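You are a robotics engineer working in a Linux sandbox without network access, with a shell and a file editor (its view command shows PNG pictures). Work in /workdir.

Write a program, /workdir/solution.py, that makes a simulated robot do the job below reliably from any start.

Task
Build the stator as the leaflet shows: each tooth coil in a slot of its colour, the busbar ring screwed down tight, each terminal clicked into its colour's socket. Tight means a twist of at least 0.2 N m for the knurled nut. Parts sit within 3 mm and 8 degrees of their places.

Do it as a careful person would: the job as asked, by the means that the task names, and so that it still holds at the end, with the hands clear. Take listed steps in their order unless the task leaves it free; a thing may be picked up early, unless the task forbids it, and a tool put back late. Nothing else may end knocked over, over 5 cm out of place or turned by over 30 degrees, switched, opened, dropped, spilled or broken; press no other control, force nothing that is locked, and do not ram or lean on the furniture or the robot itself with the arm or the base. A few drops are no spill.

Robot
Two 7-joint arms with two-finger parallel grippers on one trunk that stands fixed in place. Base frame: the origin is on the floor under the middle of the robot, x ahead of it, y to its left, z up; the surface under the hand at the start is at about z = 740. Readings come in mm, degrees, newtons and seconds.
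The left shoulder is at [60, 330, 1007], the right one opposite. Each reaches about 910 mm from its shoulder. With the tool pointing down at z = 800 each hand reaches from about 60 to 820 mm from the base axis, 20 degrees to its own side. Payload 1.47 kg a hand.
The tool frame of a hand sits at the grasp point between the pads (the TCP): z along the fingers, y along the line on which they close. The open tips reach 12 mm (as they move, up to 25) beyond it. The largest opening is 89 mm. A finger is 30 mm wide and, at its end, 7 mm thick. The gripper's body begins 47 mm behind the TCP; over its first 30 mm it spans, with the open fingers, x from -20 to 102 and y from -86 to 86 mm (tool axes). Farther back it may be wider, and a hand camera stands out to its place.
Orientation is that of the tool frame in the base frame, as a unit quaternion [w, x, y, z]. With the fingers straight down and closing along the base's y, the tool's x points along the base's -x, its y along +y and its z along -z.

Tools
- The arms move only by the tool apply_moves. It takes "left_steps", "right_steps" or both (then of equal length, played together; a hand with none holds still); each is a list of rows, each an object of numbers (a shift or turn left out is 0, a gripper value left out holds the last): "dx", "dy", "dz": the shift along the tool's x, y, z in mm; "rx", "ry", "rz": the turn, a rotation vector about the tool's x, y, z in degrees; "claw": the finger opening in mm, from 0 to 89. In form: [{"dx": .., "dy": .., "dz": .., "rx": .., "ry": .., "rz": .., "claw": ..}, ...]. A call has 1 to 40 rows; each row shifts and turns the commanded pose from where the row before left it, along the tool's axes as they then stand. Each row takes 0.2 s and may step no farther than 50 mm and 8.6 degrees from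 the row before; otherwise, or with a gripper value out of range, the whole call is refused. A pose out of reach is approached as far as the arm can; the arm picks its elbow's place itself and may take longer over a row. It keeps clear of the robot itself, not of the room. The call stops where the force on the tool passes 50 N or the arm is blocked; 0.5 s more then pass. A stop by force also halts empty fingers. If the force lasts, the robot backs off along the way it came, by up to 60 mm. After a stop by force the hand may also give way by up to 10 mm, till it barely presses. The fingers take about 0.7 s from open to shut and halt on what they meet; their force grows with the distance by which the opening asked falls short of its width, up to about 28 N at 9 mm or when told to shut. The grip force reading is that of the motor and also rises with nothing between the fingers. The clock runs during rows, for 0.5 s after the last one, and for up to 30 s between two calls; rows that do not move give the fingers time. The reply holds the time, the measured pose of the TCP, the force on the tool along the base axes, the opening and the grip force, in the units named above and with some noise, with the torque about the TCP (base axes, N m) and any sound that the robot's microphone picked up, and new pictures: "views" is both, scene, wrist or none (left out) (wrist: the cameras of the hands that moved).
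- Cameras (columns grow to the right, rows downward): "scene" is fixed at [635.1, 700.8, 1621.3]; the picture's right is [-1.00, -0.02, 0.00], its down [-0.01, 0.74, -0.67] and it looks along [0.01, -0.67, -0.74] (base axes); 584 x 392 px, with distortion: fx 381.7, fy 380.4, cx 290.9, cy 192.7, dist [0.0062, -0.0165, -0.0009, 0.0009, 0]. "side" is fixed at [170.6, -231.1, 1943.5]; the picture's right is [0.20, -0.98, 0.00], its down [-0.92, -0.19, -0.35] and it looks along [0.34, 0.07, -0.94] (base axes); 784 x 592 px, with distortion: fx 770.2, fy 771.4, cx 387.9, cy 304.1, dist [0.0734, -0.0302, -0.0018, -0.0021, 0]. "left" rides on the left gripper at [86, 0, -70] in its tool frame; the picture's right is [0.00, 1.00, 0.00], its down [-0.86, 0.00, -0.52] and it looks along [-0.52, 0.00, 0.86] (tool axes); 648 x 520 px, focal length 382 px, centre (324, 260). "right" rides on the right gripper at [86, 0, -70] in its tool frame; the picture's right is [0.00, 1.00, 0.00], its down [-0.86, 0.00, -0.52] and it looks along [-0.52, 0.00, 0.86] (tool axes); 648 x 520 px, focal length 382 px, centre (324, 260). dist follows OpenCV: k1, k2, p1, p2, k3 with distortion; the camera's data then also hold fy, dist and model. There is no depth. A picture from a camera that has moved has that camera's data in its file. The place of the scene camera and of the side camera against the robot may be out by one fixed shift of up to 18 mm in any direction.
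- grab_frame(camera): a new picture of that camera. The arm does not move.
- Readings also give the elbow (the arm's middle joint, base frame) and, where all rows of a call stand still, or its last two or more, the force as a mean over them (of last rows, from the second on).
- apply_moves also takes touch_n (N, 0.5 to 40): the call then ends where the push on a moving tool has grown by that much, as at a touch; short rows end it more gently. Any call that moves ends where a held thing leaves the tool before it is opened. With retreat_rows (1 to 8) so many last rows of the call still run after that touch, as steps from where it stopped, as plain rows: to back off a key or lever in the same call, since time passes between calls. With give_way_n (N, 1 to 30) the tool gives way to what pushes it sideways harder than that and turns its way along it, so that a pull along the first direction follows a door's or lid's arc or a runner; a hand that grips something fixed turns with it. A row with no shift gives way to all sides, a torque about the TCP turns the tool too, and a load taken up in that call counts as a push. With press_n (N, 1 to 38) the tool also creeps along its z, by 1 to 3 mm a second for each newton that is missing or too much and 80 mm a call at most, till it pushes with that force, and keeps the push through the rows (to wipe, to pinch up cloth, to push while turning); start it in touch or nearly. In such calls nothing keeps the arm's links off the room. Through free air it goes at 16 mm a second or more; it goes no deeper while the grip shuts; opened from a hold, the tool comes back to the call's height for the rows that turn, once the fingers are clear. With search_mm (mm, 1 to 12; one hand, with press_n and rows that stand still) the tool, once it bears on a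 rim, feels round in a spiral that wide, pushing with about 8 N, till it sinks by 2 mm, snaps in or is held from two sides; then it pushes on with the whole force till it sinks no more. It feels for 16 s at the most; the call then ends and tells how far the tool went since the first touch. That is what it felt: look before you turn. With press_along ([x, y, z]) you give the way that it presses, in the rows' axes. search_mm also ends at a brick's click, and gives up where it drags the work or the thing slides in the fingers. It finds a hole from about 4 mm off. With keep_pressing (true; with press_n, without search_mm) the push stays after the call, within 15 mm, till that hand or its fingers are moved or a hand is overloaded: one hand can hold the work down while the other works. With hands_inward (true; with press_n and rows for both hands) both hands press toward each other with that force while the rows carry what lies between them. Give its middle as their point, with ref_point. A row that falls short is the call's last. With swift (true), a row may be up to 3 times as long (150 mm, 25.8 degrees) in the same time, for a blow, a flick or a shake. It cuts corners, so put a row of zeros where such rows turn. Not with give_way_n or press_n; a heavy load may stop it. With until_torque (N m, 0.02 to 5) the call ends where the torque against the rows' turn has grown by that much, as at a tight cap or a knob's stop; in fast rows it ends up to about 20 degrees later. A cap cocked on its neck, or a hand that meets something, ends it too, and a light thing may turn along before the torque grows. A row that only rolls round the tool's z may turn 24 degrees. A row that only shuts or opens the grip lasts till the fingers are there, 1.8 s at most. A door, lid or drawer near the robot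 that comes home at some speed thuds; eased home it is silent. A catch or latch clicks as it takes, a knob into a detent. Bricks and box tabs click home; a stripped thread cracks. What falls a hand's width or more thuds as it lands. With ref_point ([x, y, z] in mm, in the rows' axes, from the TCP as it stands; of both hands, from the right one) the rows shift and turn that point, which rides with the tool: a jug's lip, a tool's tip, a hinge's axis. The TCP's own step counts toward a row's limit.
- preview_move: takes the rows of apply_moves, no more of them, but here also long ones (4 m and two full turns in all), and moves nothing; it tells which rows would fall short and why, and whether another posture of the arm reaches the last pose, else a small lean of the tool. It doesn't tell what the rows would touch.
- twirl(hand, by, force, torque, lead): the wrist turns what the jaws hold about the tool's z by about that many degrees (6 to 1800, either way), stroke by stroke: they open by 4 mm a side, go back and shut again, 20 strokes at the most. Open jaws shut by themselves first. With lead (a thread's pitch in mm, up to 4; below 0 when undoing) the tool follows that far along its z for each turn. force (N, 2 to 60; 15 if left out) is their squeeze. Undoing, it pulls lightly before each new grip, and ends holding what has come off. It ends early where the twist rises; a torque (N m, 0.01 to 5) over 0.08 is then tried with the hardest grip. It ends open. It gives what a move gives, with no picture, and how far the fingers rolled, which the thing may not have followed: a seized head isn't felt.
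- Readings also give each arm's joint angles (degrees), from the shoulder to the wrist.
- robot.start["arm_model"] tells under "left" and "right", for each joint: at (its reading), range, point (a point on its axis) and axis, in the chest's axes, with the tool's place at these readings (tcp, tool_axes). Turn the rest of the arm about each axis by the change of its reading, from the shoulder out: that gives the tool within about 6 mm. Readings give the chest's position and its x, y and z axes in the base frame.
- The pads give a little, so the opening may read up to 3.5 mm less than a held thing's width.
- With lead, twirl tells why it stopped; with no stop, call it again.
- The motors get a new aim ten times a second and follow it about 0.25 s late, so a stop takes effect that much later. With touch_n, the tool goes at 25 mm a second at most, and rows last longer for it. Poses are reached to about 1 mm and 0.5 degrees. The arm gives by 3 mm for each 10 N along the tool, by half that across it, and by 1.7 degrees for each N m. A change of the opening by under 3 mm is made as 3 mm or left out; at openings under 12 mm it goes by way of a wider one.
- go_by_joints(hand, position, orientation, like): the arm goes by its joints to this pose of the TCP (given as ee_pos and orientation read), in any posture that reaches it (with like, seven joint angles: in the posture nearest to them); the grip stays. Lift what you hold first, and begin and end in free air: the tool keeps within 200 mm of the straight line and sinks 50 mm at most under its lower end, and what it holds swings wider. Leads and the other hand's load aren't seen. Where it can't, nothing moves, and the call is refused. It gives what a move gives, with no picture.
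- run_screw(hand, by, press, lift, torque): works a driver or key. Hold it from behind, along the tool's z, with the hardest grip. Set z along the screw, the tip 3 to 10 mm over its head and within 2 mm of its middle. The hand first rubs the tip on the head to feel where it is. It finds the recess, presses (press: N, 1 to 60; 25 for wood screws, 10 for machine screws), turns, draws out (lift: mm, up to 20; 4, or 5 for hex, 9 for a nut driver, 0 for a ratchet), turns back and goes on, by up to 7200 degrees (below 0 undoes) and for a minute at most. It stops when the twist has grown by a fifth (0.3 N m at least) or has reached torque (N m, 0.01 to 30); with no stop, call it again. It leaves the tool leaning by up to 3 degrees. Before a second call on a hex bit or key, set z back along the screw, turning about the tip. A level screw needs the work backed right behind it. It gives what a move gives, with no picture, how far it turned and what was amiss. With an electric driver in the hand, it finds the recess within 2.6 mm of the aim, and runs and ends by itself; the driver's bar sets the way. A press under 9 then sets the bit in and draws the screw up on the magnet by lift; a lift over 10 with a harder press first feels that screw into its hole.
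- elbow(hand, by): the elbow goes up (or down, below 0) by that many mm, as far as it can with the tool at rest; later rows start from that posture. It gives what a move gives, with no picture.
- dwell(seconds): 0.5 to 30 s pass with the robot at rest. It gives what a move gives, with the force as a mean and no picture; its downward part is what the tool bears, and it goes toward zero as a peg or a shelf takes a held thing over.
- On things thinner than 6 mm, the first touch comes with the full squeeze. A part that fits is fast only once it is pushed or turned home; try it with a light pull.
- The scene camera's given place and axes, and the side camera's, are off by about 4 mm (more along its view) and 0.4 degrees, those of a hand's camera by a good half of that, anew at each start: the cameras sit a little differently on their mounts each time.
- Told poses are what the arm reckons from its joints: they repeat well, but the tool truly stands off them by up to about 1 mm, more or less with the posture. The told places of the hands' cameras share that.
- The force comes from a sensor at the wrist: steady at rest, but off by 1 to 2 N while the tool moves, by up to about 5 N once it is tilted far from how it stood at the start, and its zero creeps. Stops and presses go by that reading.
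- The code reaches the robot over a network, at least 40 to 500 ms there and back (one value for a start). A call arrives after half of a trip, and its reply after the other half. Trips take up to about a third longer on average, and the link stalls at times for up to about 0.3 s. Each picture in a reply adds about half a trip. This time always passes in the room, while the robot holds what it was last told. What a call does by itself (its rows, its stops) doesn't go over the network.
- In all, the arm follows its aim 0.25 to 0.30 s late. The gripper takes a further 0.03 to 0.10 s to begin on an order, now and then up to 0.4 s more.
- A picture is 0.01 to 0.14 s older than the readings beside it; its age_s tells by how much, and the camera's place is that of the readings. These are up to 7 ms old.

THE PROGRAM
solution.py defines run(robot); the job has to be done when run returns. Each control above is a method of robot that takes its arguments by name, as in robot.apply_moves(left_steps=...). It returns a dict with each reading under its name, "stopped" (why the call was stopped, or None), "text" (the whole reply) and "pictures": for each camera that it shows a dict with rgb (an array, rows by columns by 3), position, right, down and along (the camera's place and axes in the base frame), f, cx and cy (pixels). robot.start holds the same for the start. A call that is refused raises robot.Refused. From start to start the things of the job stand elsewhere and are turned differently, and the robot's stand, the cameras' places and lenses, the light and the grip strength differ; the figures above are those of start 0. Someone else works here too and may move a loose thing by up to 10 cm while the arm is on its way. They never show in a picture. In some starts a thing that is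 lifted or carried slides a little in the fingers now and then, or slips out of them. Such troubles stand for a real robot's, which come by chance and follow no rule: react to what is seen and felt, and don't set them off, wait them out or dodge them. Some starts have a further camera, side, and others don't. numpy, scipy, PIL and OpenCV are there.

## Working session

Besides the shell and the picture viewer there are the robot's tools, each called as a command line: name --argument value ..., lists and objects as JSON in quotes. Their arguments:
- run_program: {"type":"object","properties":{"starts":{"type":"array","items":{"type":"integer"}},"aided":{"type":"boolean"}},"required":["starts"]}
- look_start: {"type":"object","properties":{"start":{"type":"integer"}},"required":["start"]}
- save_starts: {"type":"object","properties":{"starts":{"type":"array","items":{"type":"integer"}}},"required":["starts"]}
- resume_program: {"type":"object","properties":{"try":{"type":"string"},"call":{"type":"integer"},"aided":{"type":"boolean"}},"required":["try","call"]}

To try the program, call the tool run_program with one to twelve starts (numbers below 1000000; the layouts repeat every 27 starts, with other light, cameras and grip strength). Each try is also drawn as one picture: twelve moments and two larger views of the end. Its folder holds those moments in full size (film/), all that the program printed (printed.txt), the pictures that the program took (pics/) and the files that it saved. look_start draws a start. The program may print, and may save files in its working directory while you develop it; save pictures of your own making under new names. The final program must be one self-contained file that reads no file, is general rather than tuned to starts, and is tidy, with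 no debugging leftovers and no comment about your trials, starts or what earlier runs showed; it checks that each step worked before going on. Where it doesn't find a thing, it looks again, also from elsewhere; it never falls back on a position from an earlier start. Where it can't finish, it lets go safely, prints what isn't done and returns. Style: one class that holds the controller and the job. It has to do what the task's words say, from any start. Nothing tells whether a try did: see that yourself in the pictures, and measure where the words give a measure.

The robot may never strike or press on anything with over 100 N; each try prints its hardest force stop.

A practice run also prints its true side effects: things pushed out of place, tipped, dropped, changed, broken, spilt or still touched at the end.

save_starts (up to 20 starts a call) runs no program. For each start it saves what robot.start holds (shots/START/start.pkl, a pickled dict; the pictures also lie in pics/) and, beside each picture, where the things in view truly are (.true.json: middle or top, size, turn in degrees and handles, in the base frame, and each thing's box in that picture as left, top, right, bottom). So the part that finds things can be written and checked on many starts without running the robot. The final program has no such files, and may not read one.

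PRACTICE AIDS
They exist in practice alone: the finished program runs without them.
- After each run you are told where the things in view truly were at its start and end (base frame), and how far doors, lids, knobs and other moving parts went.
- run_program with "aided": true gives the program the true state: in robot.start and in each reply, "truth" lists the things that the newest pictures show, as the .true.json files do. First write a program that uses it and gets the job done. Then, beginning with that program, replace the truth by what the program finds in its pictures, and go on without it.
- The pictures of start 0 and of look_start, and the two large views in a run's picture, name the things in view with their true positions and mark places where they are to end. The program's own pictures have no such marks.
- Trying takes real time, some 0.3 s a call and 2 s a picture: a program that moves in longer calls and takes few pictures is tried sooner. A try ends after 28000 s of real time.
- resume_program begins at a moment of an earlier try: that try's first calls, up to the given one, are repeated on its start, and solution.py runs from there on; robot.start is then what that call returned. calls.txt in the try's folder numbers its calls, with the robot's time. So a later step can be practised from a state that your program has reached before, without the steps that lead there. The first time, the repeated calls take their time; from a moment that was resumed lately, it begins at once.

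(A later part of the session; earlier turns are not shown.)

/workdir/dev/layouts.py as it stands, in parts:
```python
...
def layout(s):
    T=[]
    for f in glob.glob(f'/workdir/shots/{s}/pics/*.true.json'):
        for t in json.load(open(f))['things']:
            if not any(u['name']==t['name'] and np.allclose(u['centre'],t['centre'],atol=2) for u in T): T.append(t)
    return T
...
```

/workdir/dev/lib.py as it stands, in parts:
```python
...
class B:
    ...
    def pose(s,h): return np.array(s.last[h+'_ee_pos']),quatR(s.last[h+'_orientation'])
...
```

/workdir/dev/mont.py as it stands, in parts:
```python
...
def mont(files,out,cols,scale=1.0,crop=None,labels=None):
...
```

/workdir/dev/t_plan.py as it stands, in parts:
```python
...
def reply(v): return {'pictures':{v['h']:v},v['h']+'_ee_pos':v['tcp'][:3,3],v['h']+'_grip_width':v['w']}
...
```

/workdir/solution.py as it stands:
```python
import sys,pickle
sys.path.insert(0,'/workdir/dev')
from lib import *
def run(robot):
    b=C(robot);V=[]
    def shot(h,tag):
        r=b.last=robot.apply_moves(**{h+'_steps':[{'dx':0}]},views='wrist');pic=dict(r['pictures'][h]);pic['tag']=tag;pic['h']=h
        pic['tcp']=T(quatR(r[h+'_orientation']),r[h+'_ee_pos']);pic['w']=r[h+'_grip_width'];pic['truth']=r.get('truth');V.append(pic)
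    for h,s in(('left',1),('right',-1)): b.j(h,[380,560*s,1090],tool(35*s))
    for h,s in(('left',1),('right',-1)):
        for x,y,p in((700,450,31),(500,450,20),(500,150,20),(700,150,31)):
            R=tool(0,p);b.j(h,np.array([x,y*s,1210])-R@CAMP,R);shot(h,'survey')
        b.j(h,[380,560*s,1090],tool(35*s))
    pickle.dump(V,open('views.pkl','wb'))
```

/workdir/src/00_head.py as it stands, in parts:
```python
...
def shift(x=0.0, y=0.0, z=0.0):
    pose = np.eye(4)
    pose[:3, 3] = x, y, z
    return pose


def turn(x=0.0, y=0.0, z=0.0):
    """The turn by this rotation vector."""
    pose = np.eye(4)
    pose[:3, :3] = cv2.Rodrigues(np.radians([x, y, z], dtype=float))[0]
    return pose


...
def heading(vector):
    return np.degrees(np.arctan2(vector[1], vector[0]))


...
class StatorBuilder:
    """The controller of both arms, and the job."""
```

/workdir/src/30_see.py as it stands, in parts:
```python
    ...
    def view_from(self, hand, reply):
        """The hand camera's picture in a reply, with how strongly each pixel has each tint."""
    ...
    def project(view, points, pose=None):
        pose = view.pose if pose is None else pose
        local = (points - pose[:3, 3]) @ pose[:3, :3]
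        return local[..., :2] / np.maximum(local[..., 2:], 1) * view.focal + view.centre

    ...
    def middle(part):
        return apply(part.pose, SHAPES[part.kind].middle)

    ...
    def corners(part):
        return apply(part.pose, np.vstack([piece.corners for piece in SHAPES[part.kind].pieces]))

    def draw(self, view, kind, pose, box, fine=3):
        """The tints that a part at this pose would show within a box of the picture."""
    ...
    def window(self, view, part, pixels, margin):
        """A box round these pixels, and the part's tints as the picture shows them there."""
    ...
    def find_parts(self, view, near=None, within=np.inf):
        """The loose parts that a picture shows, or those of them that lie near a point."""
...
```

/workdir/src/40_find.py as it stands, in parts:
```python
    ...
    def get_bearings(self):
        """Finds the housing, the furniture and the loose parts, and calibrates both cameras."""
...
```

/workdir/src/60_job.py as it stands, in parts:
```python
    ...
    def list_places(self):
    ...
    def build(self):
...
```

```bash
cd /workdir && cat dev/lib.py | head -80; cat dev/layouts.py; cat dev/mont.py; cat dev/vis.py | head -40
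```

```text
import numpy as np, cv2, pickle, time
from scipy.spatial.transform import Rotation as Rot
def quatR(q): return Rot.from_quat([q[1],q[2],q[3],q[0]]).as_matrix()
def Rq(R):
    q=Rot.from_matrix(R).as_quat(); return [float(q[3]),float(q[0]),float(q[1]),float(q[2])]
DOWN=np.diag([-1.,1.,-1.])
def rz(a): return Rot.from_euler('z',a,degrees=True).as_matrix()
def ry(a): return Rot.from_euler('y',a,degrees=True).as_matrix()
def rx(a): return Rot.from_euler('x',a,degrees=True).as_matrix()
CAMP=np.array([86.,0,-70]); CAMA=np.array([-0.518,0,0.8554])
class B:
    def __init__(s,robot):
        s.r=robot; s.last=robot.start; s.n=0; s.shots=[]
    def pose(s,h): return np.array(s.last[h+'_ee_pos']),quatR(s.last[h+'_orientation'])
    def rows(s,p0,R0,p,R,claw=None,step=45,ang=8):
        rv=Rot.from_matrix(R0.T@R).as_rotvec(degrees=True)
        n=int(max(1,np.ceil(np.linalg.norm(p-p0)/step),np.ceil(np.linalg.norm(rv)/ang)))
        rows=[];Rc=R0
        for i in range(n):
            d=Rc.T@(p-p0)/n
            row=dict(dx=d[0],dy=d[1],dz=d[2],rx=rv[0]/n,ry=rv[1]/n,rz=rv[2]/n)
            row={k:float(v) for k,v in row.items()}
            if claw is not None: row['claw']=claw
            rows.append(row); Rc=Rc@Rot.from_rotvec(rv/n,degrees=True).as_matrix()
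        return rows
    def go(s,h,p,R=None,claw=None,step=45,ang=8,**kw):
        p0,R0=s.pose(h)
        if R is None: R=R0
        p=np.array(p,float)
        rows=s.rows(p0,R0,p,R,claw,step,ang)
        for i in range(0,len(rows),40):
            s.last=s.r.apply_moves(**{h+'_steps':rows[i:i+40]},**kw)
        p1,R1=s.pose(h)
        print('go',h,np.round(p,1),'err',np.round(p1-p,1),np.round(Rot.from_matrix(R.T@R1).as_rotvec(degrees=True),2),'stop',s.last['stopped'],'q',s.last[h+'_joint angles'],'F',s.last[h+'_force'],'w',s.last[h+'_grip_width'],'t',s.last['time'])
        return s.last
    def shot(s,h,name):
        r=s.last=s.r.apply_moves(**{h+'_steps':[{'dx':0},{'dx':0}]},views='wrist')
        pic=r['pictures'][h]
        cv2.imwrite(name+'.png',pic['rgb'][...,::-1])
        d=dict(pic); d['reply']={k:v for k,v in r.items() if k not in('pictures','truth')}
        pickle.dump(d,open(name+'.pkl','wb'))
        return pic
    def lookat(s,h,target,R,dist,name):
        p=np.array(target,float)-R@(CAMP+CAMA*dist)
        s.go(h,p,R); s.shot(h,name)
def tool(yaw,pitch=0,roll=0): return rz(yaw)@np.diag([1.,-1,-1])@ry(pitch)@rx(roll)
class Kin:
    def __init__(s,start,h):
        m=start['arm_model'][h]
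        C=np.array(start['chest axes']).T; c=np.array(start['chest position'])
        s.at=np.array(m['at']); s.lim=np.array(m['range'])
        s.pt=np.array(m['point'])@C.T+c; s.ax=np.array(m['axis'])@C.T
        s.ax/=np.linalg.norm(s.ax,axis=1)[:,None]
        s.p=C@np.array(m['tcp'])+c; s.R=Rot.from_matrix(C@np.array(m['tool_axes']).T).as_matrix()
    def fk(s,q):
        R=np.eye(3);t=np.zeros(3);P=[];A=[]
        Rs=Rot.from_rotvec(s.ax*np.radians(np.array(q)-s.at)[:,None]).as_matrix()
        for i in range(7):
            P.append(R@s.pt[i]+t);A.append(R@s.ax[i])
            t=t+R@(s.pt[i]-Rs[i]@s.pt[i]);R=R@Rs[i]
        return R@s.p+t,R@s.R,np.array(P),np.array(A)
    def ik(s,p,R,q0,n=60):
        q=np.array(q0,float)
        for i in range(n):
            pp,RR,P,A=s.fk(q)
            e=np.r_[p-pp,200*Rot.from_matrix(R@RR.T).as_rotvec()]
            J=np.r_[np.cross(A,pp-P).T,200*A.T]
            Ji=J.T@np.linalg.inv(J@J.T+25*np.eye(6))
            z=np.zeros(7); z[2]=-np.radians(q[2])*0.5
            dq=np.degrees(Ji@e+(np.eye(7)-Ji@J)@z)
            dq*=min(1,20/np.abs(dq).max())
            q=np.clip(q+dq,s.lim[:,0]+3,s.lim[:,1]-3)
            if np.abs(dq).max()<0.02: break
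        return q,np.linalg.norm(e)
def gj(b,h,p,R):
    k=Kin(b.r.start,h); p=np.array(p,float)
    best=None
    for q7 in(-120,0,120):
        az=np.degrees(np.arctan2(p[1]-k.pt[0][1],p[0]-k.pt[0][0]))*k.ax[0][2]
        q,e=k.ik(p,R,[az,20,0,90,0,70,q7])
import json,glob,numpy as np
def layout(s):
    T=[]
    for f in glob.glob(f'/workdir/shots/{s}/pics/*.true.json'):
        for t in json.load(open(f))['things']:
            if not any(u['name']==t['name'] and np.allclose(u['centre'],t['centre'],atol=2) for u in T): T.append(t)
    return T
if __name__=='__main__':
  for s in range(27):
    T=layout(s);g=lambda n:[(t['centre'],t['yaw'],t['size']) for t in T if n in t['name']]
    print(s,len(T),'holder',[x[0][:2] for x in g('holder')],'leaf',g('leaflet'),'ring',[(x[0][:2],x[1]) for x in g('ring')],'far',[(t['name'][:8],t['centre'][:2]) for t in T if t['centre'][0]>790 and 'leaf' not in t['name']])
import sys, numpy as np, cv2
def mont(files,out,cols,scale=1.0,crop=None,labels=None):
    ims=[]
    for i,f in enumerate(files):
        im=cv2.imread(f) if isinstance(f,str) else f.copy()
        if crop: im=im[crop[1]:crop[3],crop[0]:crop[2]]
        im=cv2.resize(im,None,fx=scale,fy=scale,interpolation=cv2.INTER_CUBIC if scale>1 else cv2.INTER_AREA)
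        lab=labels[i] if labels else (f[-34:] if isinstance(f,str) else str(i))
        cv2.putText(im,lab,(3,12),0,0.42,(0,255,255),1)
        ims.append(im)
    h=max(i.shape[0] for i in ims);w=max(i.shape[1] for i in ims)
    rows=(len(ims)+cols-1)//cols
    M=np.zeros((rows*h,cols*w,3),np.uint8)
    for k,im in enumerate(ims):
        M[k//cols*h:k//cols*h+im.shape[0],k%cols*w:k%cols*w+im.shape[1]]=im
    cv2.imwrite(out,M)
if __name__=='__main__':
    a=sys.argv
    crop=[int(x) for x in a[4].split(',')] if a[4]!='-' else None
    mont(a[5:],a[1],int(a[2]),float(a[3]),crop)
from lib import *
from scipy.optimize import least_squares
def load(f):
    d=pickle.load(open(f,'rb'));r=d['reply']
    h=min(('left','right'),key=lambda h:abs(np.linalg.norm(d['position']-r[h+'_ee_pos'])-111))
    d['h']=h;d['tp']=np.array(r[h+'_ee_pos']);d['tR']=quatR(r[h+'_orientation'])
    d['Rc']=Rot.from_matrix(np.array([d['right'],d['down'],d['along']]).T).as_matrix();d['pc']=np.array(d['position'])
    return d
def proj(P,Rc,pc,f=382.2,c=(324,260)):
    X=(np.atleast_2d(P)-pc)@Rc
    return X[:,:2]/X[:,2:]*f+c
def back(uv,Rc,pc,z,f=382.2,c=(324,260)):
    uv=np.atleast_2d(uv);d=np.c_[(uv-c)/f,np.ones(len(uv))]@Rc.T
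    return pc+d*((z-pc[2])/d[:,2])[:,None]
def chroma(rgb):
    a=rgb.astype(np.float32);r,g,b=a[...,0],a[...,1],a[...,2]
    return {'red':r-np.maximum(g,b),'yellow':np.minimum(r,g)-b,'blue':b-np.maximum(r,g)*0.5-np.minimum(r,g)*0.5}
```

```bash
cd /workdir && python3 -c "
import sys;sys.path.insert(0,'dev')
from layouts import layout
for t in layout(0): print(t)
"; tail -5 runs/009_start0/calls.txt | cut -c1-400
```

```text
{'name': 'red tooth coil', 'centre': [773.0, 2.0, 771.0], 'size': [31.0, 27.0, 62.0], 'yaw': -135.0, 'tilt': 0, 'foot_top_z': [740.0, 802.0], 'box': [315, 170, 337, 205]}
{'name': 'yellow tooth coil', 'centre': [440.0, -283.0, 771.0], 'size': [31.0, 27.0, 62.0], 'yaw': 118.0, 'tilt': 0, 'foot_top_z': [740.0, 802.0], 'box': [444, 404, 457, 420]}
{'name': 'blue tooth coil', 'centre': [519.0, 333.0, 771.0], 'size': [31.0, 27.0, 62.0], 'yaw': 179.0, 'tilt': 0, 'foot_top_z': [740.0, 802.0], 'box': [73, 269, 95, 297]}
{'name': 'red tooth coil', 'centre': [456.0, -123.0, 771.0], 'size': [31.0, 27.0, 62.0], 'yaw': 55.0, 'tilt': 0, 'foot_top_z': [740.0, 802.0], 'box': [346, 363, 369, 394]}
{'name': 'yellow tooth coil', 'centre': [509.0, 176.0, 771.0], 'size': [31.0, 27.0, 62.0], 'yaw': 2.0, 'tilt': 0, 'foot_top_z': [740.0, 802.0], 'box': [169, 297, 197, 326]}
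{'name': 'blue tooth coil', 'centre': [681.0, 292.0, 771.0], 'size': [31.0, 27.0, 62.0], 'yaw': 106.0, 'tilt': 0, 'foot_top_z': [740.0, 802.0], 'box': [152, 196, 160, 211]}
{'name': 'red tooth coil', 'centre': [785.0, 90.0, 771.0], 'size': [31.0, 27.0, 62.0], 'yaw': 74.0, 'tilt': 0, 'foot_top_z': [740.0, 802.0], 'box': [267, 155, 291, 189]}
{'name': 'yellow tooth coil', 'centre': [591.0, 181.0, 771.0], 'size': [31.0, 27.0, 62.0], 'yaw': -169.0, 'tilt': 0, 'foot_top_z': [740.0, 802.0], 'box': [193, 257, 206, 280]}
{'name': 'blue tooth coil', 'centre': [481.0, -345.0, 771.0], 'size': [31.0, 27.0, 62.0], 'yaw': -112.0, 'tilt': 0, 'foot_top_z': [740.0, 802.0]}
{'name': 'busbar ring', 'centre': [736.0, -505.0, 746.0], 'size': [210.0, 146.0, 12.0], 'yaw': 120.0, 'tilt': 0, 'foot_top_z': [740.0, 752.0], 'box': [552, 228, 671, 316]}
{'name': 'knurled nut', 'centre': [637.0, 379.0, 747.0], 'size': [26.0, 26.0, 14.0], 'yaw': -25.0, 'tilt': 0, 'foot_top_z': [740.0, 754.0]}
{'name': 'knurled nut', 'centre': [628.0, 241.0, 747.0], 'size': [26.0, 26.0, 14.0], 'yaw': 174.0, 'tilt': 0, 'foot_top_z': [740.0, 754.0]}
{'name': 'red terminal', 'centre': [563.0, 72.0, 747.0], 'size': [15.0, 15.0, 34.0], 'yaw': 112.0, 'tilt': 90, 'foot_top_z': [740.0, 755.0], 'box': [247, 292, 268, 302]}
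{'name': 'yellow terminal', 'centre': [542.0, 250.0, 747.0], 'size': [15.0, 15.0, 34.0], 'yaw': 89.0, 'tilt': 90, 'foot_top_z': [740.0, 755.0], 'box': [139, 283, 160, 295]}
{'name': 'blue terminal', 'centre': [592.0, 330.0, 747.0], 'size': [15.0, 15.0, 34.0], 'yaw': -77.0, 'tilt': 90, 'foot_top_z': [740.0, 755.0]}
{'name': 'terminal holder', 'centre': [715.0, 160.0, 747.0], 'size': [130.0, 44.0, 15.0], 'yaw': -90.0, 'tilt': 0, 'foot_top_z': [740.0, 755.0], 'box': [189, 187, 270, 227]}
91 333.1 s apply_moves
92 334.1 s apply_moves
93 335.2 s apply_moves
94 336.6 s apply_moves
95 337.6 s apply_moves
```

```bash
cd /workdir && cat > dev/tail.py <<'EOF'


import sys, pickle, traceback, time
class Spy:
    def __init__(s, robot):
        s.r=robot; s.start=robot.start; s.Refused=robot.Refused; s.n=0; s.log=open('log.txt','w',buffering=1); s.b=None
        s.rec=open('rec.pkl','wb'); pickle.dump(('start',{},robot.start),s.rec)
    def __getattr__(s,name):
        f=getattr(s.r,name)
        def call(**kw):
            st=[fr.name for fr in traceback.extract_stack()[:-1] if fr.filename==__file__ or 'solution' in fr.filename]
            st='>'.join(x for x in st if x not in('run','build','play','call','<listcomp>','<module>'))
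            try: r=f(**kw)
            except s.Refused as e:
                s.log.write(f'REFUSED {name} {st} {e}\n'); pickle.dump((name,kw,('refused',str(e))),s.rec); raise
            s.n+=1
            h=kw.get('hand') or ('left' if 'left_steps' in kw else 'right')
            rows=kw.get(h+'_steps',[])
            ex=[l for l in r['text'].split('\n') if not l.startswith(('time','left_','right_','chest','stopped: None')) and len(l)<600]
            s.log.write(f"{s.n} t={r['time']:.0f} {h[0].upper()} {st} n={len(rows)} p={r[h+'_ee_pos']} F={r[h+'_force']} w={r[h+'_grip_width']} {'STOP '+r['stopped'][:60] if r['stopped'] else ''} {' | '.join(x for x in ex if 'heard' in x or name=='twirl' or 'search' in x)[:300]}\n")
            pickle.dump((name,kw,r),s.rec); s.rec.flush()
            return r
        return call
def run(robot):
    spy=Spy(robot)
    import builtins
    def pr(*a,**k): spy.log.write('PRINT '+' '.join(map(str,a))+'\n'); builtins.print(*a,**k)
    globals()['print']=pr; globals()['dbg']=lambda *a: spy.log.write('DBG '+' '.join(map(str,a))+'\n')
    b=StatorBuilder(spy); t0=time.process_time()
    try: b.build()
    except Exception as e:
        spy.log.write(traceback.format_exc()); builtins.print('EXC',repr(e)[:200])
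    builtins.print('calls',spy.n,'t',round(b.reply['time']),'cpu',round(time.process_time()-t0))
EOF
cat > dev/mk.sh <<'EOF'
#!/bin/sh
cd /workdir
if [ "$1" = final ]; then cat src/*.py > solution.py; else cat src/*.py dev/tail.py > solution.py; fi
python3 -m py_compile solution.py && wc -l solution.py
EOF
chmod +x dev/mk.sh; dev/mk.sh
```

```text
1221 solution.py
```

run_program --starts '[0]' --aided true

```text
start 0: the program ran to its end; ended at 236 s after 139 calls; force stops 0; side effects: none; picture: runs/011_start0/film.png
truly, at the start (base frame, mm): red tooth coil middle [773.0, 2.0, 771.0], turned -135.0 degrees; yellow tooth coil middle [440.0, -283.0, 771.0], turned 118.0 degrees; blue tooth coil middle [519.0, 333.0, 771.0], turned 179.0 degrees; red tooth coil middle [456.0, -123.0, 771.0], turned 55.0 degrees; yellow tooth coil middle [509.0, 176.0, 771.0], turned 2.0 degrees; blue tooth coil middle [681.0, 292.0, 771.0], turned 106.0 degrees; red tooth coil middle [785.0, 90.0, 771.0], turned 74.0 degrees; yellow tooth coil middle [591.0, 181.0, 771.0], turned -169.0 degrees; blue tooth coil middle [481.0, -345.0, 771.0], turned -112.0 degrees; busbar ring middle [736.0, -505.0, 746.0], turned 120.0 degrees; knurled nut middle [637.0, 379.0, 747.0], turned -25.0 degrees; knurled nut middle [628.0, 241.0, 747.0], turned 174.0 degrees; red terminal middle [563.0, 72.0, 747.0], turned 112.0 degrees; yellow terminal middle [542.0, 250.0, 747.0], turned 89.0 degrees; blue terminal middle [592.0, 330.0, 747.0], turned -77.0 degrees; terminal holder middle [715.0, 160.0, 747.0], turned -90.0 degrees
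truly, at the end (base frame, mm): red tooth coil middle [773.0, 2.0, 771.0], turned -135.0 degrees; yellow tooth coil middle [440.0, -283.0, 771.0], turned 118.0 degrees; blue tooth coil middle [519.0, 333.0, 771.0], turned 179.0 degrees; red tooth coil middle [557.0, -60.0, 785.0], turned 120.0 degrees; yellow tooth coil middle [509.0, 176.0, 771.0], turned 2.0 degrees; blue tooth coil middle [681.0, 292.0, 771.0], turned 106.0 degrees; red tooth coil middle [626.0, -100.0, 785.0], turned 1.0 degrees; yellow tooth coil middle [591.0, 181.0, 771.0], turned -169.0 degrees; blue tooth coil middle [481.0, -345.0, 771.0], turned -112.0 degrees; busbar ring middle [736.0, -505.0, 746.0], turned 120.0 degrees; knurled nut middle [637.0, 379.0, 747.0], turned -25.0 degrees; knurled nut middle [628.0, 241.0, 747.0], turned 174.0 degrees; red terminal middle [563.0, 72.0, 747.0], turned 112.0 degrees; yellow terminal middle [542.0, 250.0, 747.0], turned 89.0 degrees; blue terminal middle [592.0, 330.0, 747.0], turned -77.0 degrees; leaflet middle [917.0, -92.0, 873.0], turned -91.0 degrees
Trouble: the coil is not down in its slot
Trouble: the coil does not lie as it was last seen
Trouble: the coil does not lie as it was last seen
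Trouble: the coil does not lie as it was last seen
Trouble: the coil does not lie as it was last seen
Trouble: the coil does not lie as it was last seen
Trouble: the coil does not lie as it was last seen
Trouble: the coil does not lie as it was last seen
Trouble: the coil does not lie as it was last seen
Trouble: the coil does not lie as it was last seen
Trouble: the coil does not lie as it was last seen
Trouble: the coil does not lie as it was last seen
EXC RuntimeError('no part')
calls 139 t 236 cpu 7
```

```bash
cd /workdir && cut -c1-190 runs/011_start0/log.txt | head -110
```

```text
1 t=2 L get_bearings>park>travel>swing n=0 p=[483.0, 369.4, 901.5] F=[0.1, -0.1, -0.1] w=88.8  
2 t=5 L get_bearings>park>travel>swing n=0 p=[379.5, 560.3, 1087.7] F=[0.2, 0.0, -0.1] w=88.8  
3 t=7 R get_bearings>park>travel>swing n=0 p=[398.5, -397.2, 922.5] F=[-0.1, 0.1, 0.0] w=88.8  
4 t=10 R get_bearings>park>travel>swing n=0 p=[380.2, -560.4, 1087.3] F=[0.2, -0.1, 0.1] w=88.8  
5 t=11 L get_bearings>survey>look_from>travel>swing n=0 p=[663.9, 449.5, 1106.3] F=[1.0, 0.7, 0.5] w=88.8  
6 t=12 L get_bearings>survey>look_from>snap n=1 p=[663.6, 450.0, 1106.2] F=[0.9, 0.5, 0.2] w=88.8  
7 t=14 L get_bearings>survey>look_from>travel>swing n=0 p=[444.3, 449.9, 1106.2] F=[0.7, 0.5, 0.5] w=88.8  
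8 t=15 L get_bearings>survey>look_from>snap n=1 p=[444.2, 450.0, 1106.5] F=[0.7, 0.3, 0.3] w=88.8  
9 t=17 L get_bearings>survey>look_from>travel>swing n=0 p=[444.6, 149.4, 1106.0] F=[0.8, 0.6, 0.1] w=88.8  
10 t=18 L get_bearings>survey>look_from>snap n=1 p=[444.7, 149.9, 1106.1] F=[0.9, 0.4, 0.2] w=88.8  
11 t=19 L get_bearings>survey>look_from>travel>swing n=0 p=[664.1, 149.7, 1106.3] F=[1.2, 0.4, 0.4] w=88.8  
12 t=20 L get_bearings>survey>look_from>snap n=1 p=[664.0, 149.8, 1105.9] F=[1.2, 0.6, 0.2] w=88.8  
13 t=22 L get_bearings>survey>look_from>work_with>park>travel>swing n=0 p=[378.8, 559.9, 1087.0] F=[0.3, -0.3, 0.0] w=88.8  
14 t=24 R get_bearings>survey>look_from>travel>swing n=0 p=[664.4, -449.8, 1105.8] F=[0.1, -0.2, 0.0] w=88.8  
15 t=24 R get_bearings>survey>look_from>snap n=1 p=[664.7, -451.0, 1106.3] F=[-0.1, 0.1, -0.1] w=88.8  
16 t=26 R get_bearings>survey>look_from>travel>swing n=0 p=[444.7, -451.2, 1106.7] F=[-0.1, -0.1, -0.1] w=88.8  
17 t=27 R get_bearings>survey>look_from>snap n=1 p=[444.8, -451.2, 1106.2] F=[0.0, 0.0, 0.0] w=88.8  
18 t=29 R get_bearings>survey>look_from>travel>swing n=0 p=[444.8, -151.3, 1106.5] F=[-0.1, 0.1, -0.3] w=88.8  
19 t=30 R get_bearings>survey>look_from>snap n=1 p=[444.9, -151.5, 1106.7] F=[0.0, 0.0, -0.2] w=88.8  
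20 t=32 R get_bearings>survey>look_from>travel>swing n=0 p=[664.5, -151.8, 1106.5] F=[-0.2, 0.1, 0.0] w=88.8  
21 t=32 R get_bearings>survey>look_from>snap n=1 p=[664.4, -150.9, 1106.5] F=[-0.3, 0.2, -0.1] w=88.8  
22 t=34 R get_bearings>calibrate>look_from>travel>swing n=0 p=[608.4, -149.5, 972.6] F=[-0.1, 0.3, -0.1] w=88.8  
23 t=36 R get_bearings>calibrate>look_from>travel>swing n=0 p=[538.3, -151.7, 930.2] F=[0.2, -0.1, -0.1] w=88.8  
24 t=37 R get_bearings>calibrate>look_from>snap n=1 p=[538.4, -151.8, 930.5] F=[0.1, -0.2, 0.0] w=88.8  
25 t=39 R get_bearings>calibrate>look_from>travel>swing n=0 p=[585.5, -106.5, 947.6] F=[0.1, 0.2, 0.1] w=88.8  
26 t=40 R get_bearings>calibrate>look_from>snap n=1 p=[585.4, -106.8, 947.8] F=[0.2, 0.2, 0.0] w=88.8  
27 t=43 R get_bearings>calibrate>look_from>travel>swing n=0 p=[618.9, -80.4, 941.9] F=[0.0, 0.1, 0.0] w=88.8  
28 t=43 R get_bearings>calibrate>look_from>snap n=1 p=[618.9, -80.6, 942.0] F=[0.1, 0.0, -0.1] w=88.8  
29 t=46 R get_bearings>calibrate>look_from>travel>swing n=0 p=[579.0, -84.6, 948.2] F=[0.4, -0.1, -0.2] w=88.8  
30 t=47 R get_bearings>calibrate>look_from>snap n=1 p=[579.1, -84.6, 948.0] F=[0.3, 0.2, -0.2] w=88.8  
31 t=49 R get_bearings>calibrate>look_from>travel>swing n=0 p=[510.6, -88.0, 930.8] F=[0.2, -0.3, 0.1] w=88.8  
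32 t=50 R get_bearings>calibrate>look_from>snap n=1 p=[511.1, -88.3, 930.6] F=[0.0, -0.4, -0.1] w=88.8  
33 t=52 R get_bearings>calibrate>look_from>work_with>park>travel>swing n=0 p=[521.7, -368.6, 970.7] F=[0.1, -0.3, -0.3] w=88.8  
34 t=54 R get_bearings>calibrate>look_from>work_with>park>travel>swing n=0 p=[380.0, -560.4, 1087.6] F=[0.2, 0.0, -0.5] w=88.8  
35 t=57 L get_bearings>calibrate>look_from>travel>swing n=0 p=[574.0, 303.6, 984.2] F=[0.3, 0.3, -0.2] w=88.8  
36 t=59 L get_bearings>calibrate>look_from>travel>swing n=0 p=[512.6, -89.1, 931.2] F=[0.5, 0.4, -0.4] w=88.8  
37 t=60 L get_bearings>calibrate>look_from>snap n=1 p=[512.3, -88.3, 931.3] F=[0.7, 0.4, 0.0] w=88.8  
38 t=62 L get_bearings>calibrate>look_from>travel>swing n=0 p=[575.1, -109.7, 948.6] F=[0.5, 0.5, 0.0] w=88.8  
39 t=63 L get_bearings>calibrate>look_from>snap n=1 p=[575.0, -109.7, 948.4] F=[0.3, 0.2, -0.1] w=88.8  
40 t=66 L get_bearings>calibrate>look_from>travel>swing n=0 p=[580.5, -99.7, 891.4] F=[0.2, 0.1, 0.0] w=88.8  
41 t=68 L get_bearings>calibrate>look_from>travel>swing n=0 p=[589.0, -93.0, 948.5] F=[-0.1, 0.3, -0.4] w=88.8  
42 t=69 L get_bearings>calibrate>look_from>snap n=1 p=[589.3, -93.2, 948.4] F=[-0.1, 0.1, -0.4] w=88.8  
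43 t=71 L get_bearings>calibrate>look_from>travel>swing n=0 p=[555.9, -35.2, 931.1] F=[0.6, 0.3, 0.3] w=88.8  
44 t=72 L get_bearings>calibrate>look_from>snap n=1 p=[556.2, -35.6, 931.5] F=[0.5, 0.1, 0.3] w=88.8  
45 t=76 L fill>pick>work_with>park>travel>swing n=0 p=[575.1, 321.2, 983.6] F=[0.5, 0.0, 0.1] w=88.8  
46 t=78 L fill>pick>work_with>park>travel>swing n=0 p=[379.3, 559.6, 1087.3] F=[0.2, -0.2, -0.2] w=88.8  
47 t=81 R fill>pick>travel>swing n=0 p=[455.5, -127.1, 942.2] F=[-0.1, 0.0, -0.3] w=88.8  
48 t=83 R fill>pick>line n=3 p=[455.4, -126.3, 865.3] F=[0.1, -0.3, 0.2] w=88.8  
49 t=84 R fill>pick>snap n=1 p=[455.5, -126.4, 865.3] F=[0.1, -0.2, 0.3] w=88.8  
50 t=85 R fill>pick>line n=1 p=[455.3, -125.3, 865.3] F=[0.0, -0.3, 0.1] w=37.6  
51 t=86 R fill>pick>line n=1 p=[455.8, -125.6, 839.3] F=[0.2, -0.2, 0.6] w=37.6  
52 t=88 R fill>pick>lower>line n=6 p=[455.4, -125.7, 815.9] F=[0.0, 0.2, -0.3] w=37.6  
53 t=89 R fill>pick>set_claw n=1 p=[455.4, -125.8, 816.0] F=[0.0, 0.1, 0.0] w=24.8  
54 t=90 R fill>pick>rise>line n=2 p=[454.7, -126.1, 825.4] F=[0.1, 0.0, -1.9] w=24.8  
55 t=91 R fill>pick>rise_clear>rise>line n=4 p=[455.2, -126.2, 941.5] F=[0.2, -0.5, -2.1] w=24.8  
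56 t=93 R fill>fit_coil>hover_over>travel>swing n=0 p=[559.3, -62.6, 941.5] F=[0.5, -0.4, -1.9] w=24.8  
57 t=94 R fill>fit_coil>hover_over>line n=2 p=[559.6, -62.8, 900.5] F=[0.2, -0.2, -1.4] w=24.8  
58 t=95 R fill>fit_coil>hover_over>snap n=1 p=[559.4, -62.9, 900.2] F=[0.2, -0.1, -1.8] w=24.8  
59 t=96 R fill>fit_coil>sink>line n=1 p=[559.4, -62.9, 900.3] F=[0.5, -0.1, -1.7] w=24.8  
60 t=101 R fill>fit_coil>sink>lower>line n=19 p=[559.4, -62.6, 842.9] F=[-0.2, -0.4, -1.8] w=24.8  
61 t=102 R fill>fit_coil>let_go>set_claw n=1 p=[559.4, -62.6, 843.1] F=[0.0, -0.2, 0.3] w=33.3  
62 t=102 R fill>fit_coil>rise>line n=1 p=[559.1, -63.0, 864.6] F=[-0.1, 0.4, 0.0] w=33.3  
63 t=104 R fill>fit_coil>feel>line n=1 p=[558.8, -62.7, 856.6] F=[0.1, -0.2, 0.1] w=0.0  
64 t=107 R fill>fit_coil>feel>lower>line n=11 p=[559.7, -62.4, 840.7] F=[-0.1, 0.0, 0.3] w=0.0 STOP stopped in row 11 (right hand): the force on the tool change 
65 t=108 R fill>pick>work_with>park>travel>rise_clear>rise>line n=2 p=[558.7, -63.2, 890.0] F=[0.1, 0.0, -0.1] w=0.0  
66 t=110 R fill>pick>work_with>park>travel>swing n=0 p=[380.2, -560.8, 1087.4] F=[-0.2, -0.3, -0.1] w=0.0  
67 t=112 L fill>pick>travel>swing n=0 p=[778.6, 89.1, 944.9] F=[0.9, 0.7, 0.9] w=88.8  
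68 t=113 L fill>pick>line n=3 p=[779.4, 89.4, 870.5] F=[0.7, 0.3, 0.2] w=88.8  
69 t=114 L fill>pick>snap n=1 p=[778.9, 89.8, 869.5] F=[0.6, 0.4, 0.3] w=88.8  
70 t=116 L fill>pick>line n=1 p=[777.7, 89.0, 869.5] F=[0.9, 0.5, 0.5] w=37.1  
71 t=117 L fill>pick>line n=1 p=[778.7, 89.0, 843.2] F=[0.5, 0.2, 0.4] w=37.1  
72 t=119 L fill>pick>lower>line n=6 p=[778.4, 89.3, 818.8] F=[0.5, 0.1, 0.8] w=37.1  
73 t=121 L fill>pick>set_claw n=1 p=[778.2, 88.9, 820.1] F=[-0.1, 0.1, 1.7] w=24.3  
74 t=122 L fill>pick>rise>line n=2 p=[777.9, 89.2, 829.1] F=[0.5, 0.3, -1.2] w=24.3  
75 t=124 L fill>pick>rise_clear>rise>line n=4 p=[778.1, 89.0, 945.1] F=[0.2, 0.4, -1.2] w=24.3  
76 t=125 L fill>fit_coil>hover_over>travel>swing n=0 p=[708.0, -4.5, 955.8] F=[0.4, 0.0, -1.3] w=24.3  
77 t=127 L fill>fit_coil>hover_over>travel>swing n=0 p=[623.0, -92.5, 944.8] F=[0.6, 0.1, -1.5] w=24.3  
78 t=128 L fill>fit_coil>hover_over>line n=2 p=[623.5, -92.9, 903.1] F=[0.5, 0.0, -0.7] w=24.3  
79 t=128 L fill>fit_coil>hover_over>snap n=1 p=[623.4, -93.0, 903.2] F=[0.1, 0.3, -1.2] w=24.3  
80 t=130 L fill>fit_coil>sink>line n=1 p=[623.4, -93.0, 903.3] F=[0.4, 0.3, -1.0] w=24.3  
81 t=134 L fill>fit_coil>sink>lower>line n=19 p=[622.9, -93.3, 846.7] F=[1.7, -2.2, -1.3] w=24.3  
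82 t=135 L fill>fit_coil>let_go>set_claw n=1 p=[623.2, -93.0, 846.9] F=[0.0, 0.1, 0.8] w=32.0  
83 t=136 L fill>fit_coil>rise>line n=1 p=[623.5, -92.8, 869.4] F=[0.4, 0.2, 1.2] w=32.0  
84 t=137 L fill>fit_coil>feel>line n=1 p=[623.2, -102.7, 860.6] F=[0.2, 0.3, 0.9] w=0.0  
85 t=140 L fill>fit_coil>feel>lower>line n=11 p=[623.6, -102.8, 844.4] F=[0.3, -0.3, 5.3] w=0.0  
PRINT Trouble: the coil is not down in its slot
86 t=141 L fill>pick>travel>rise_clear>rise>line n=2 p=[623.1, -102.2, 894.9] F=[0.5, 0.2, 0.9] w=0.0  
87 t=144 L fill>pick>travel>swing n=0 p=[770.7, 8.1, 945.0] F=[0.6, 0.2, 0.7] w=0.0  
88 t=145 L fill>pick>line n=3 p=[770.4, 8.4, 869.0] F=[0.5, 0.7, 0.4] w=88.8  
89 t=146 L fill>pick>snap n=1 p=[770.4, 8.3, 869.3] F=[0.7, 0.2, 0.9] w=88.8  
PRINT Trouble: the coil does not lie as it was last seen
90 t=147 L fill>pick>work_with>park>travel>rise_clear>rise>line n=1 p=[770.3, 8.4, 883.0] F=[0.7, 0.2, 0.9] w=88.8  
91 t=150 L fill>pick>work_with>park>travel>swing n=0 p=[380.6, 559.3, 1087.2] F=[-0.4, -0.2, 0.1] w=88.8  
92 t=152 R fill>pick>travel>swing n=0 p=[770.8, 0.3, 945.1] F=[0.4, -0.2, -0.6] w=0.0  
93 t=154 R fill>pick>line n=3 p=[771.1, -1.1, 869.5] F=[-0.1, 0.5, -0.2] w=88.8  
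94 t=155 R fill>pick>snap n=1 p=[771.2, -1.0, 869.9] F=[0.1, -0.2, 0.1] w=88.8  
PRINT Trouble: the coil does not lie as it was last seen
95 t=156 R fill>pick>work_with>park>travel>rise_clear>rise>line n=1 p=[771.3, -1.0, 883.0] F=[0.2, 0.1, 0.0] w=88.8  
96 t=159 R fill>pick>work_with>park>travel>swing n=0 p=[380.6, -560.0, 1087.8] F=[0.2, -0.1, -0.1] w=88.8  
97 t=161 L fill>pick>travel>swing n=0 p=[772.3, 6.8, 945.0] F=[0.7, 0.1, 0.9] w=88.8  
98 t=163 L fill>pick>line n=3 p=[771.8, 8.5, 870.2] F=[0.5, 0.1, 0.8] w=88.8  
99 t=165 L fill>pick>snap n=1 p=[770.6, 8.7, 868.3] F=[0.6, 0.1, 0.9] w=88.8  
PRINT Trouble: the coil does not lie as it was last seen
100 t=166 L fill>pick>work_with>park>travel>rise_clear>rise>line n=1 p=[771.7, 8.4, 883.5] F=[0.3, 0.2, 1.5] w=88.8  
101 t=169 L fill>pick>work_with>park>travel>swing n=0 p=[381.0, 559.2, 1087.3] F=[-0.2, -0.1, 0.3] w=88.8  
102 t=172 R fill>pick>travel>swing n=0 p=[770.9, -1.6, 947.0] F=[0.1, 0.2, 0.0] w=88.8  
103 t=173 R fill>pick>line n=3 p=[770.2, -2.0, 869.0] F=[0.2, -0.3, -0.4] w=88.8  
104 t=175 R fill>pick>snap n=1 p=[770.4, -0.9, 868.8] F=[0.2, 0.0, 0.0] w=88.8  
PRINT Trouble: the coil does not lie as it was last seen
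105 t=176 R fill>pick>work_with>park>travel>rise_clear>rise>line n=1 p=[770.9, -1.0, 883.1] F=[0.2, 0.4, 0.2] w=88.8  
```

```bash
cd /workdir && cat > dev/rec.py <<'EOF'
import pickle,glob,sys,numpy as np,cv2
def load(run):
    out=[];f=open(glob.glob(f'/workdir/runs/{run}*/rec.pkl')[0] if '/' not in run else run,'rb')
    while True:
        try: r=pickle.load(f)
        except EOFError: break
        if not(isinstance(r[2],tuple)): out.append(r)
    return out
def pics(run,calls,out,cols=3,scale=0.6,crop=None):
    sys.path.insert(0,'/workdir/dev');from mont import mont
    R=load(run);ims=[list(R[c][2]['pictures'].values())[0]['rgb'][...,::-1] for c in calls]
    mont(ims,out,cols,scale,crop,[str(c) for c in calls])
if __name__=='__main__':
    a=sys.argv
    if a[2]=='text':
        R=load(a[1])
        for c in a[3:]: print(c,{k:(v if not isinstance(v,list) or len(v)<3 else (len(v),v[0])) for k,v in R[int(c)][1].items()},R[int(c)][2]['text'][:1500])
    else: pics(a[1],list(map(int,a[5:])),'/tmp/m.png',int(a[2]),float(a[3]),None if a[4]=='-' else list(map(int,a[4].split(','))))
EOF
python3 dev/rec.py 011_start0 text 85 64 | grep -v "^right\|^chest"; python3 dev/rec.py 011_start0 2 0.7 - 89 94 58 79
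```

```text
85 {'left_steps': (11, {'dx': -0.7764972276901642, 'dy': -2.337962071099492e-16, 'dz': 1.7440413282267835, 'rx': 0.0, 'ry': 0.0, 'rz': 0.0}), 'touch_n': 6} time: 140.1
left_ee_pos: [623.6, -102.8, 844.4]
left_orientation: [0.148, 0.692, -0.69, 0.151]
left_force: [0.3, -0.3, 5.3]
left_torque: [0.06, 0.08, -0.02]
left_grip_width: 0.0
left_grip_force: 21.7
left_joint angles: [29.8, 46.1, 3.9, 75.5, 24.1, 47.3, -72.3]
left_elbow: [272.9, 204.2, 1172.1]
left joints allow a turn about the tool's z of: [130.0, -260.0]
64 {'right_steps': (11, {'dx': 0.0, 'dy': -2.337962071099492e-16, 'dz': 1.9090909090909092, 'rx': 0.0, 'ry': 0.0, 'rz': 0.0}), 'touch_n': 6} time: 106.7
left_ee_pos: [379.8, 559.5, 1087.2]
left_orientation: [0.0, 0.954, 0.301, 0.001]
left_force: [-0.1, -0.2, 0.1]
left_torque: [0.03, 0.0, 0.0]
left_grip_width: 88.8
left_grip_force: 0.0
left_joint angles: [-33.3, -16.5, -2.0, 114.2, -0.6, 82.1, -0.2]
left_elbow: [31.0, 313.0, 1303.0]
stopped in row 11 (right hand): the force on the tool changed by as much as was asked; the commanded pose now lies on the row's line, as far along as the tool got
```

View /tmp/m.png

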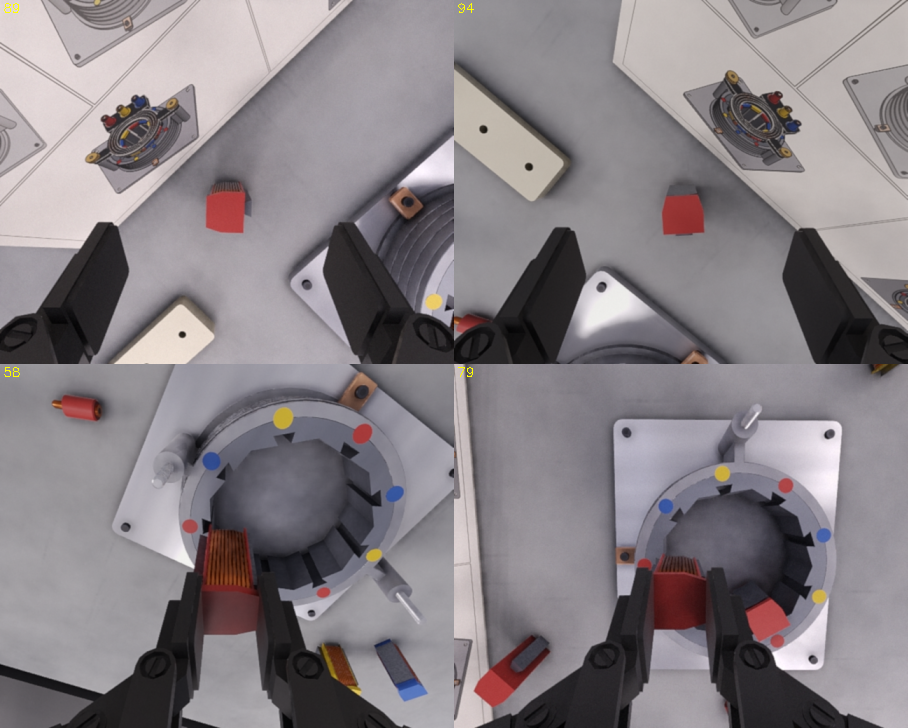

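```bash
cd /workdir && cat > dev/off.py <<'EOF'
import sys,pickle,time,glob;sys.path.insert(0,'/workdir/dev')
exec(''.join(open(f).read() for f in sorted(glob.glob('/workdir/src/*.py'))))
from rec import load
class R: Refused=KeyError
def mk(rec):
    r=R();r.start=rec[0][2];return StatorBuilder(r)
def topart(t):
    k=[k for k in SHAPES if k in t['name']]
    if not k or 'holder' in t['name']: return None
    k=k[0];c=([c for c in COLOURS if t['name'].startswith(c)]+[None])[0];P=shift(*t['centre'][:2],740)@turn(z=t['yaw'] if k!='nut' else 0)
    P=P@{'coil':shift(-2.9),'ring':shift(-5,-13.4),'nut':np.eye(4),'terminal':shift(-16.75)@SHAPES['terminal'].rests[0]}[k]
    return Record(kind=k,colour=c,pose=P,level=740.)
class Replay:
    Refused=KeyError
    def __init__(s,rec): s.rec=rec;s.start=rec[0][2];s.n=0
    def __getattr__(s,name):
        def call(**kw):
            s.n+=1;assert s.rec[s.n][0]==name,(s.n,name);return s.rec[s.n][2]
        return call
def bearings(rec):
    """offline bearings from the recorded pictures"""
    s=mk(rec);P=[(i,list(r[2]['pictures'])[0],r[2]) for i,r in enumerate(rec) if i and r[2].get('pictures')]
    it=iter(P);s.used=0
    def look_from(hand,pose):
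        i,h,r=next(it);s.used=i;assert h==hand,(i,h,hand);return s.view_from(h,r)
    s.look_from=look_from;s.park=lambda h:None
    s.get_bearings();s.list_places();return s
def vw(s,rec,i): return s.view_from(list(rec[i][2]['pictures'])[0],rec[i][2])
EOF
cat > /tmp/a.py <<'EOF'
exec(open('/workdir/dev/off.py').read())
rec=load('011_start0');s=bearings(rec);print(s.housing[:3,3],[s.arms[h].housing[:3,3] for h in HANDS])
ims=[]
for i in (89,94):
    v=vw(s,rec,i)
    print([(p.kind,p.colour,s.middle(p).round(1),round(heading(p.pose[:3,0])),round(p.score,3)) for p in s.find_parts(v,np.array([773,2,771]),50)])
    for yaw in (-135,-45,45,135):
        p=Record(kind='coil',colour='red',pose=shift(775,4,740)@turn(z=yaw))
        box,shown=s.window(v,p,s.project(v,s.corners(p)),14)
        sc=s.fit(v,p,box,shown,blurs=(3,2,1));print(i,yaw,round(sc,3),p.pose[:3,3].round(1),round(heading(p.pose[:3,0]),1))
        d=s.draw(v,'coil',p.pose,box)
        rgb=v.rgb[box[1]:box[1]+box[3],box[0]:box[0]+box[2]]
        if yaw==-135: ims+=[np.clip(rgb[...,::-1],0,255).astype(np.uint8),(shown[...,::-1]*255).astype(np.uint8)]
        ims.append((np.clip(0.5+(d-shown)[...,::-1]/2,0,1)*255).astype(np.uint8))
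from mont import mont
mont(ims,'/tmp/m.png',6,2)
EOF
python3 /tmp/a.py
```

```text
[580.08641129 -99.93641271 739.92410923] [array([580.08641129, -99.93641271, 739.92410923]), array([ 580.52872122, -100.13182225,  740.45402406])]
[('coil', 'red', array([775.9,   3.6, 770.9]), 131, 0.827)]
89 -135 0.839 [775.9   4.2 740. ] -134.3
89 -45 0.826 [774.2   5.  740. ] -44.8
89 45 0.772 [775.    3.6 740. ] 38.1
89 135 0.825 [775.9   3.6 740. ] 131.2
[('coil', 'red', array([776. ,   3.7, 770.9]), -136, 0.937)]
94 -135 0.938 [776.1   3.7 740. ] -135.7
94 -45 0.749 [775.3   3.9 740. ] -39.2
94 45 0.785 [774.2   1.7 740. ] 46.0
94 135 0.747 [776.2   3.  740. ] 129.6
```

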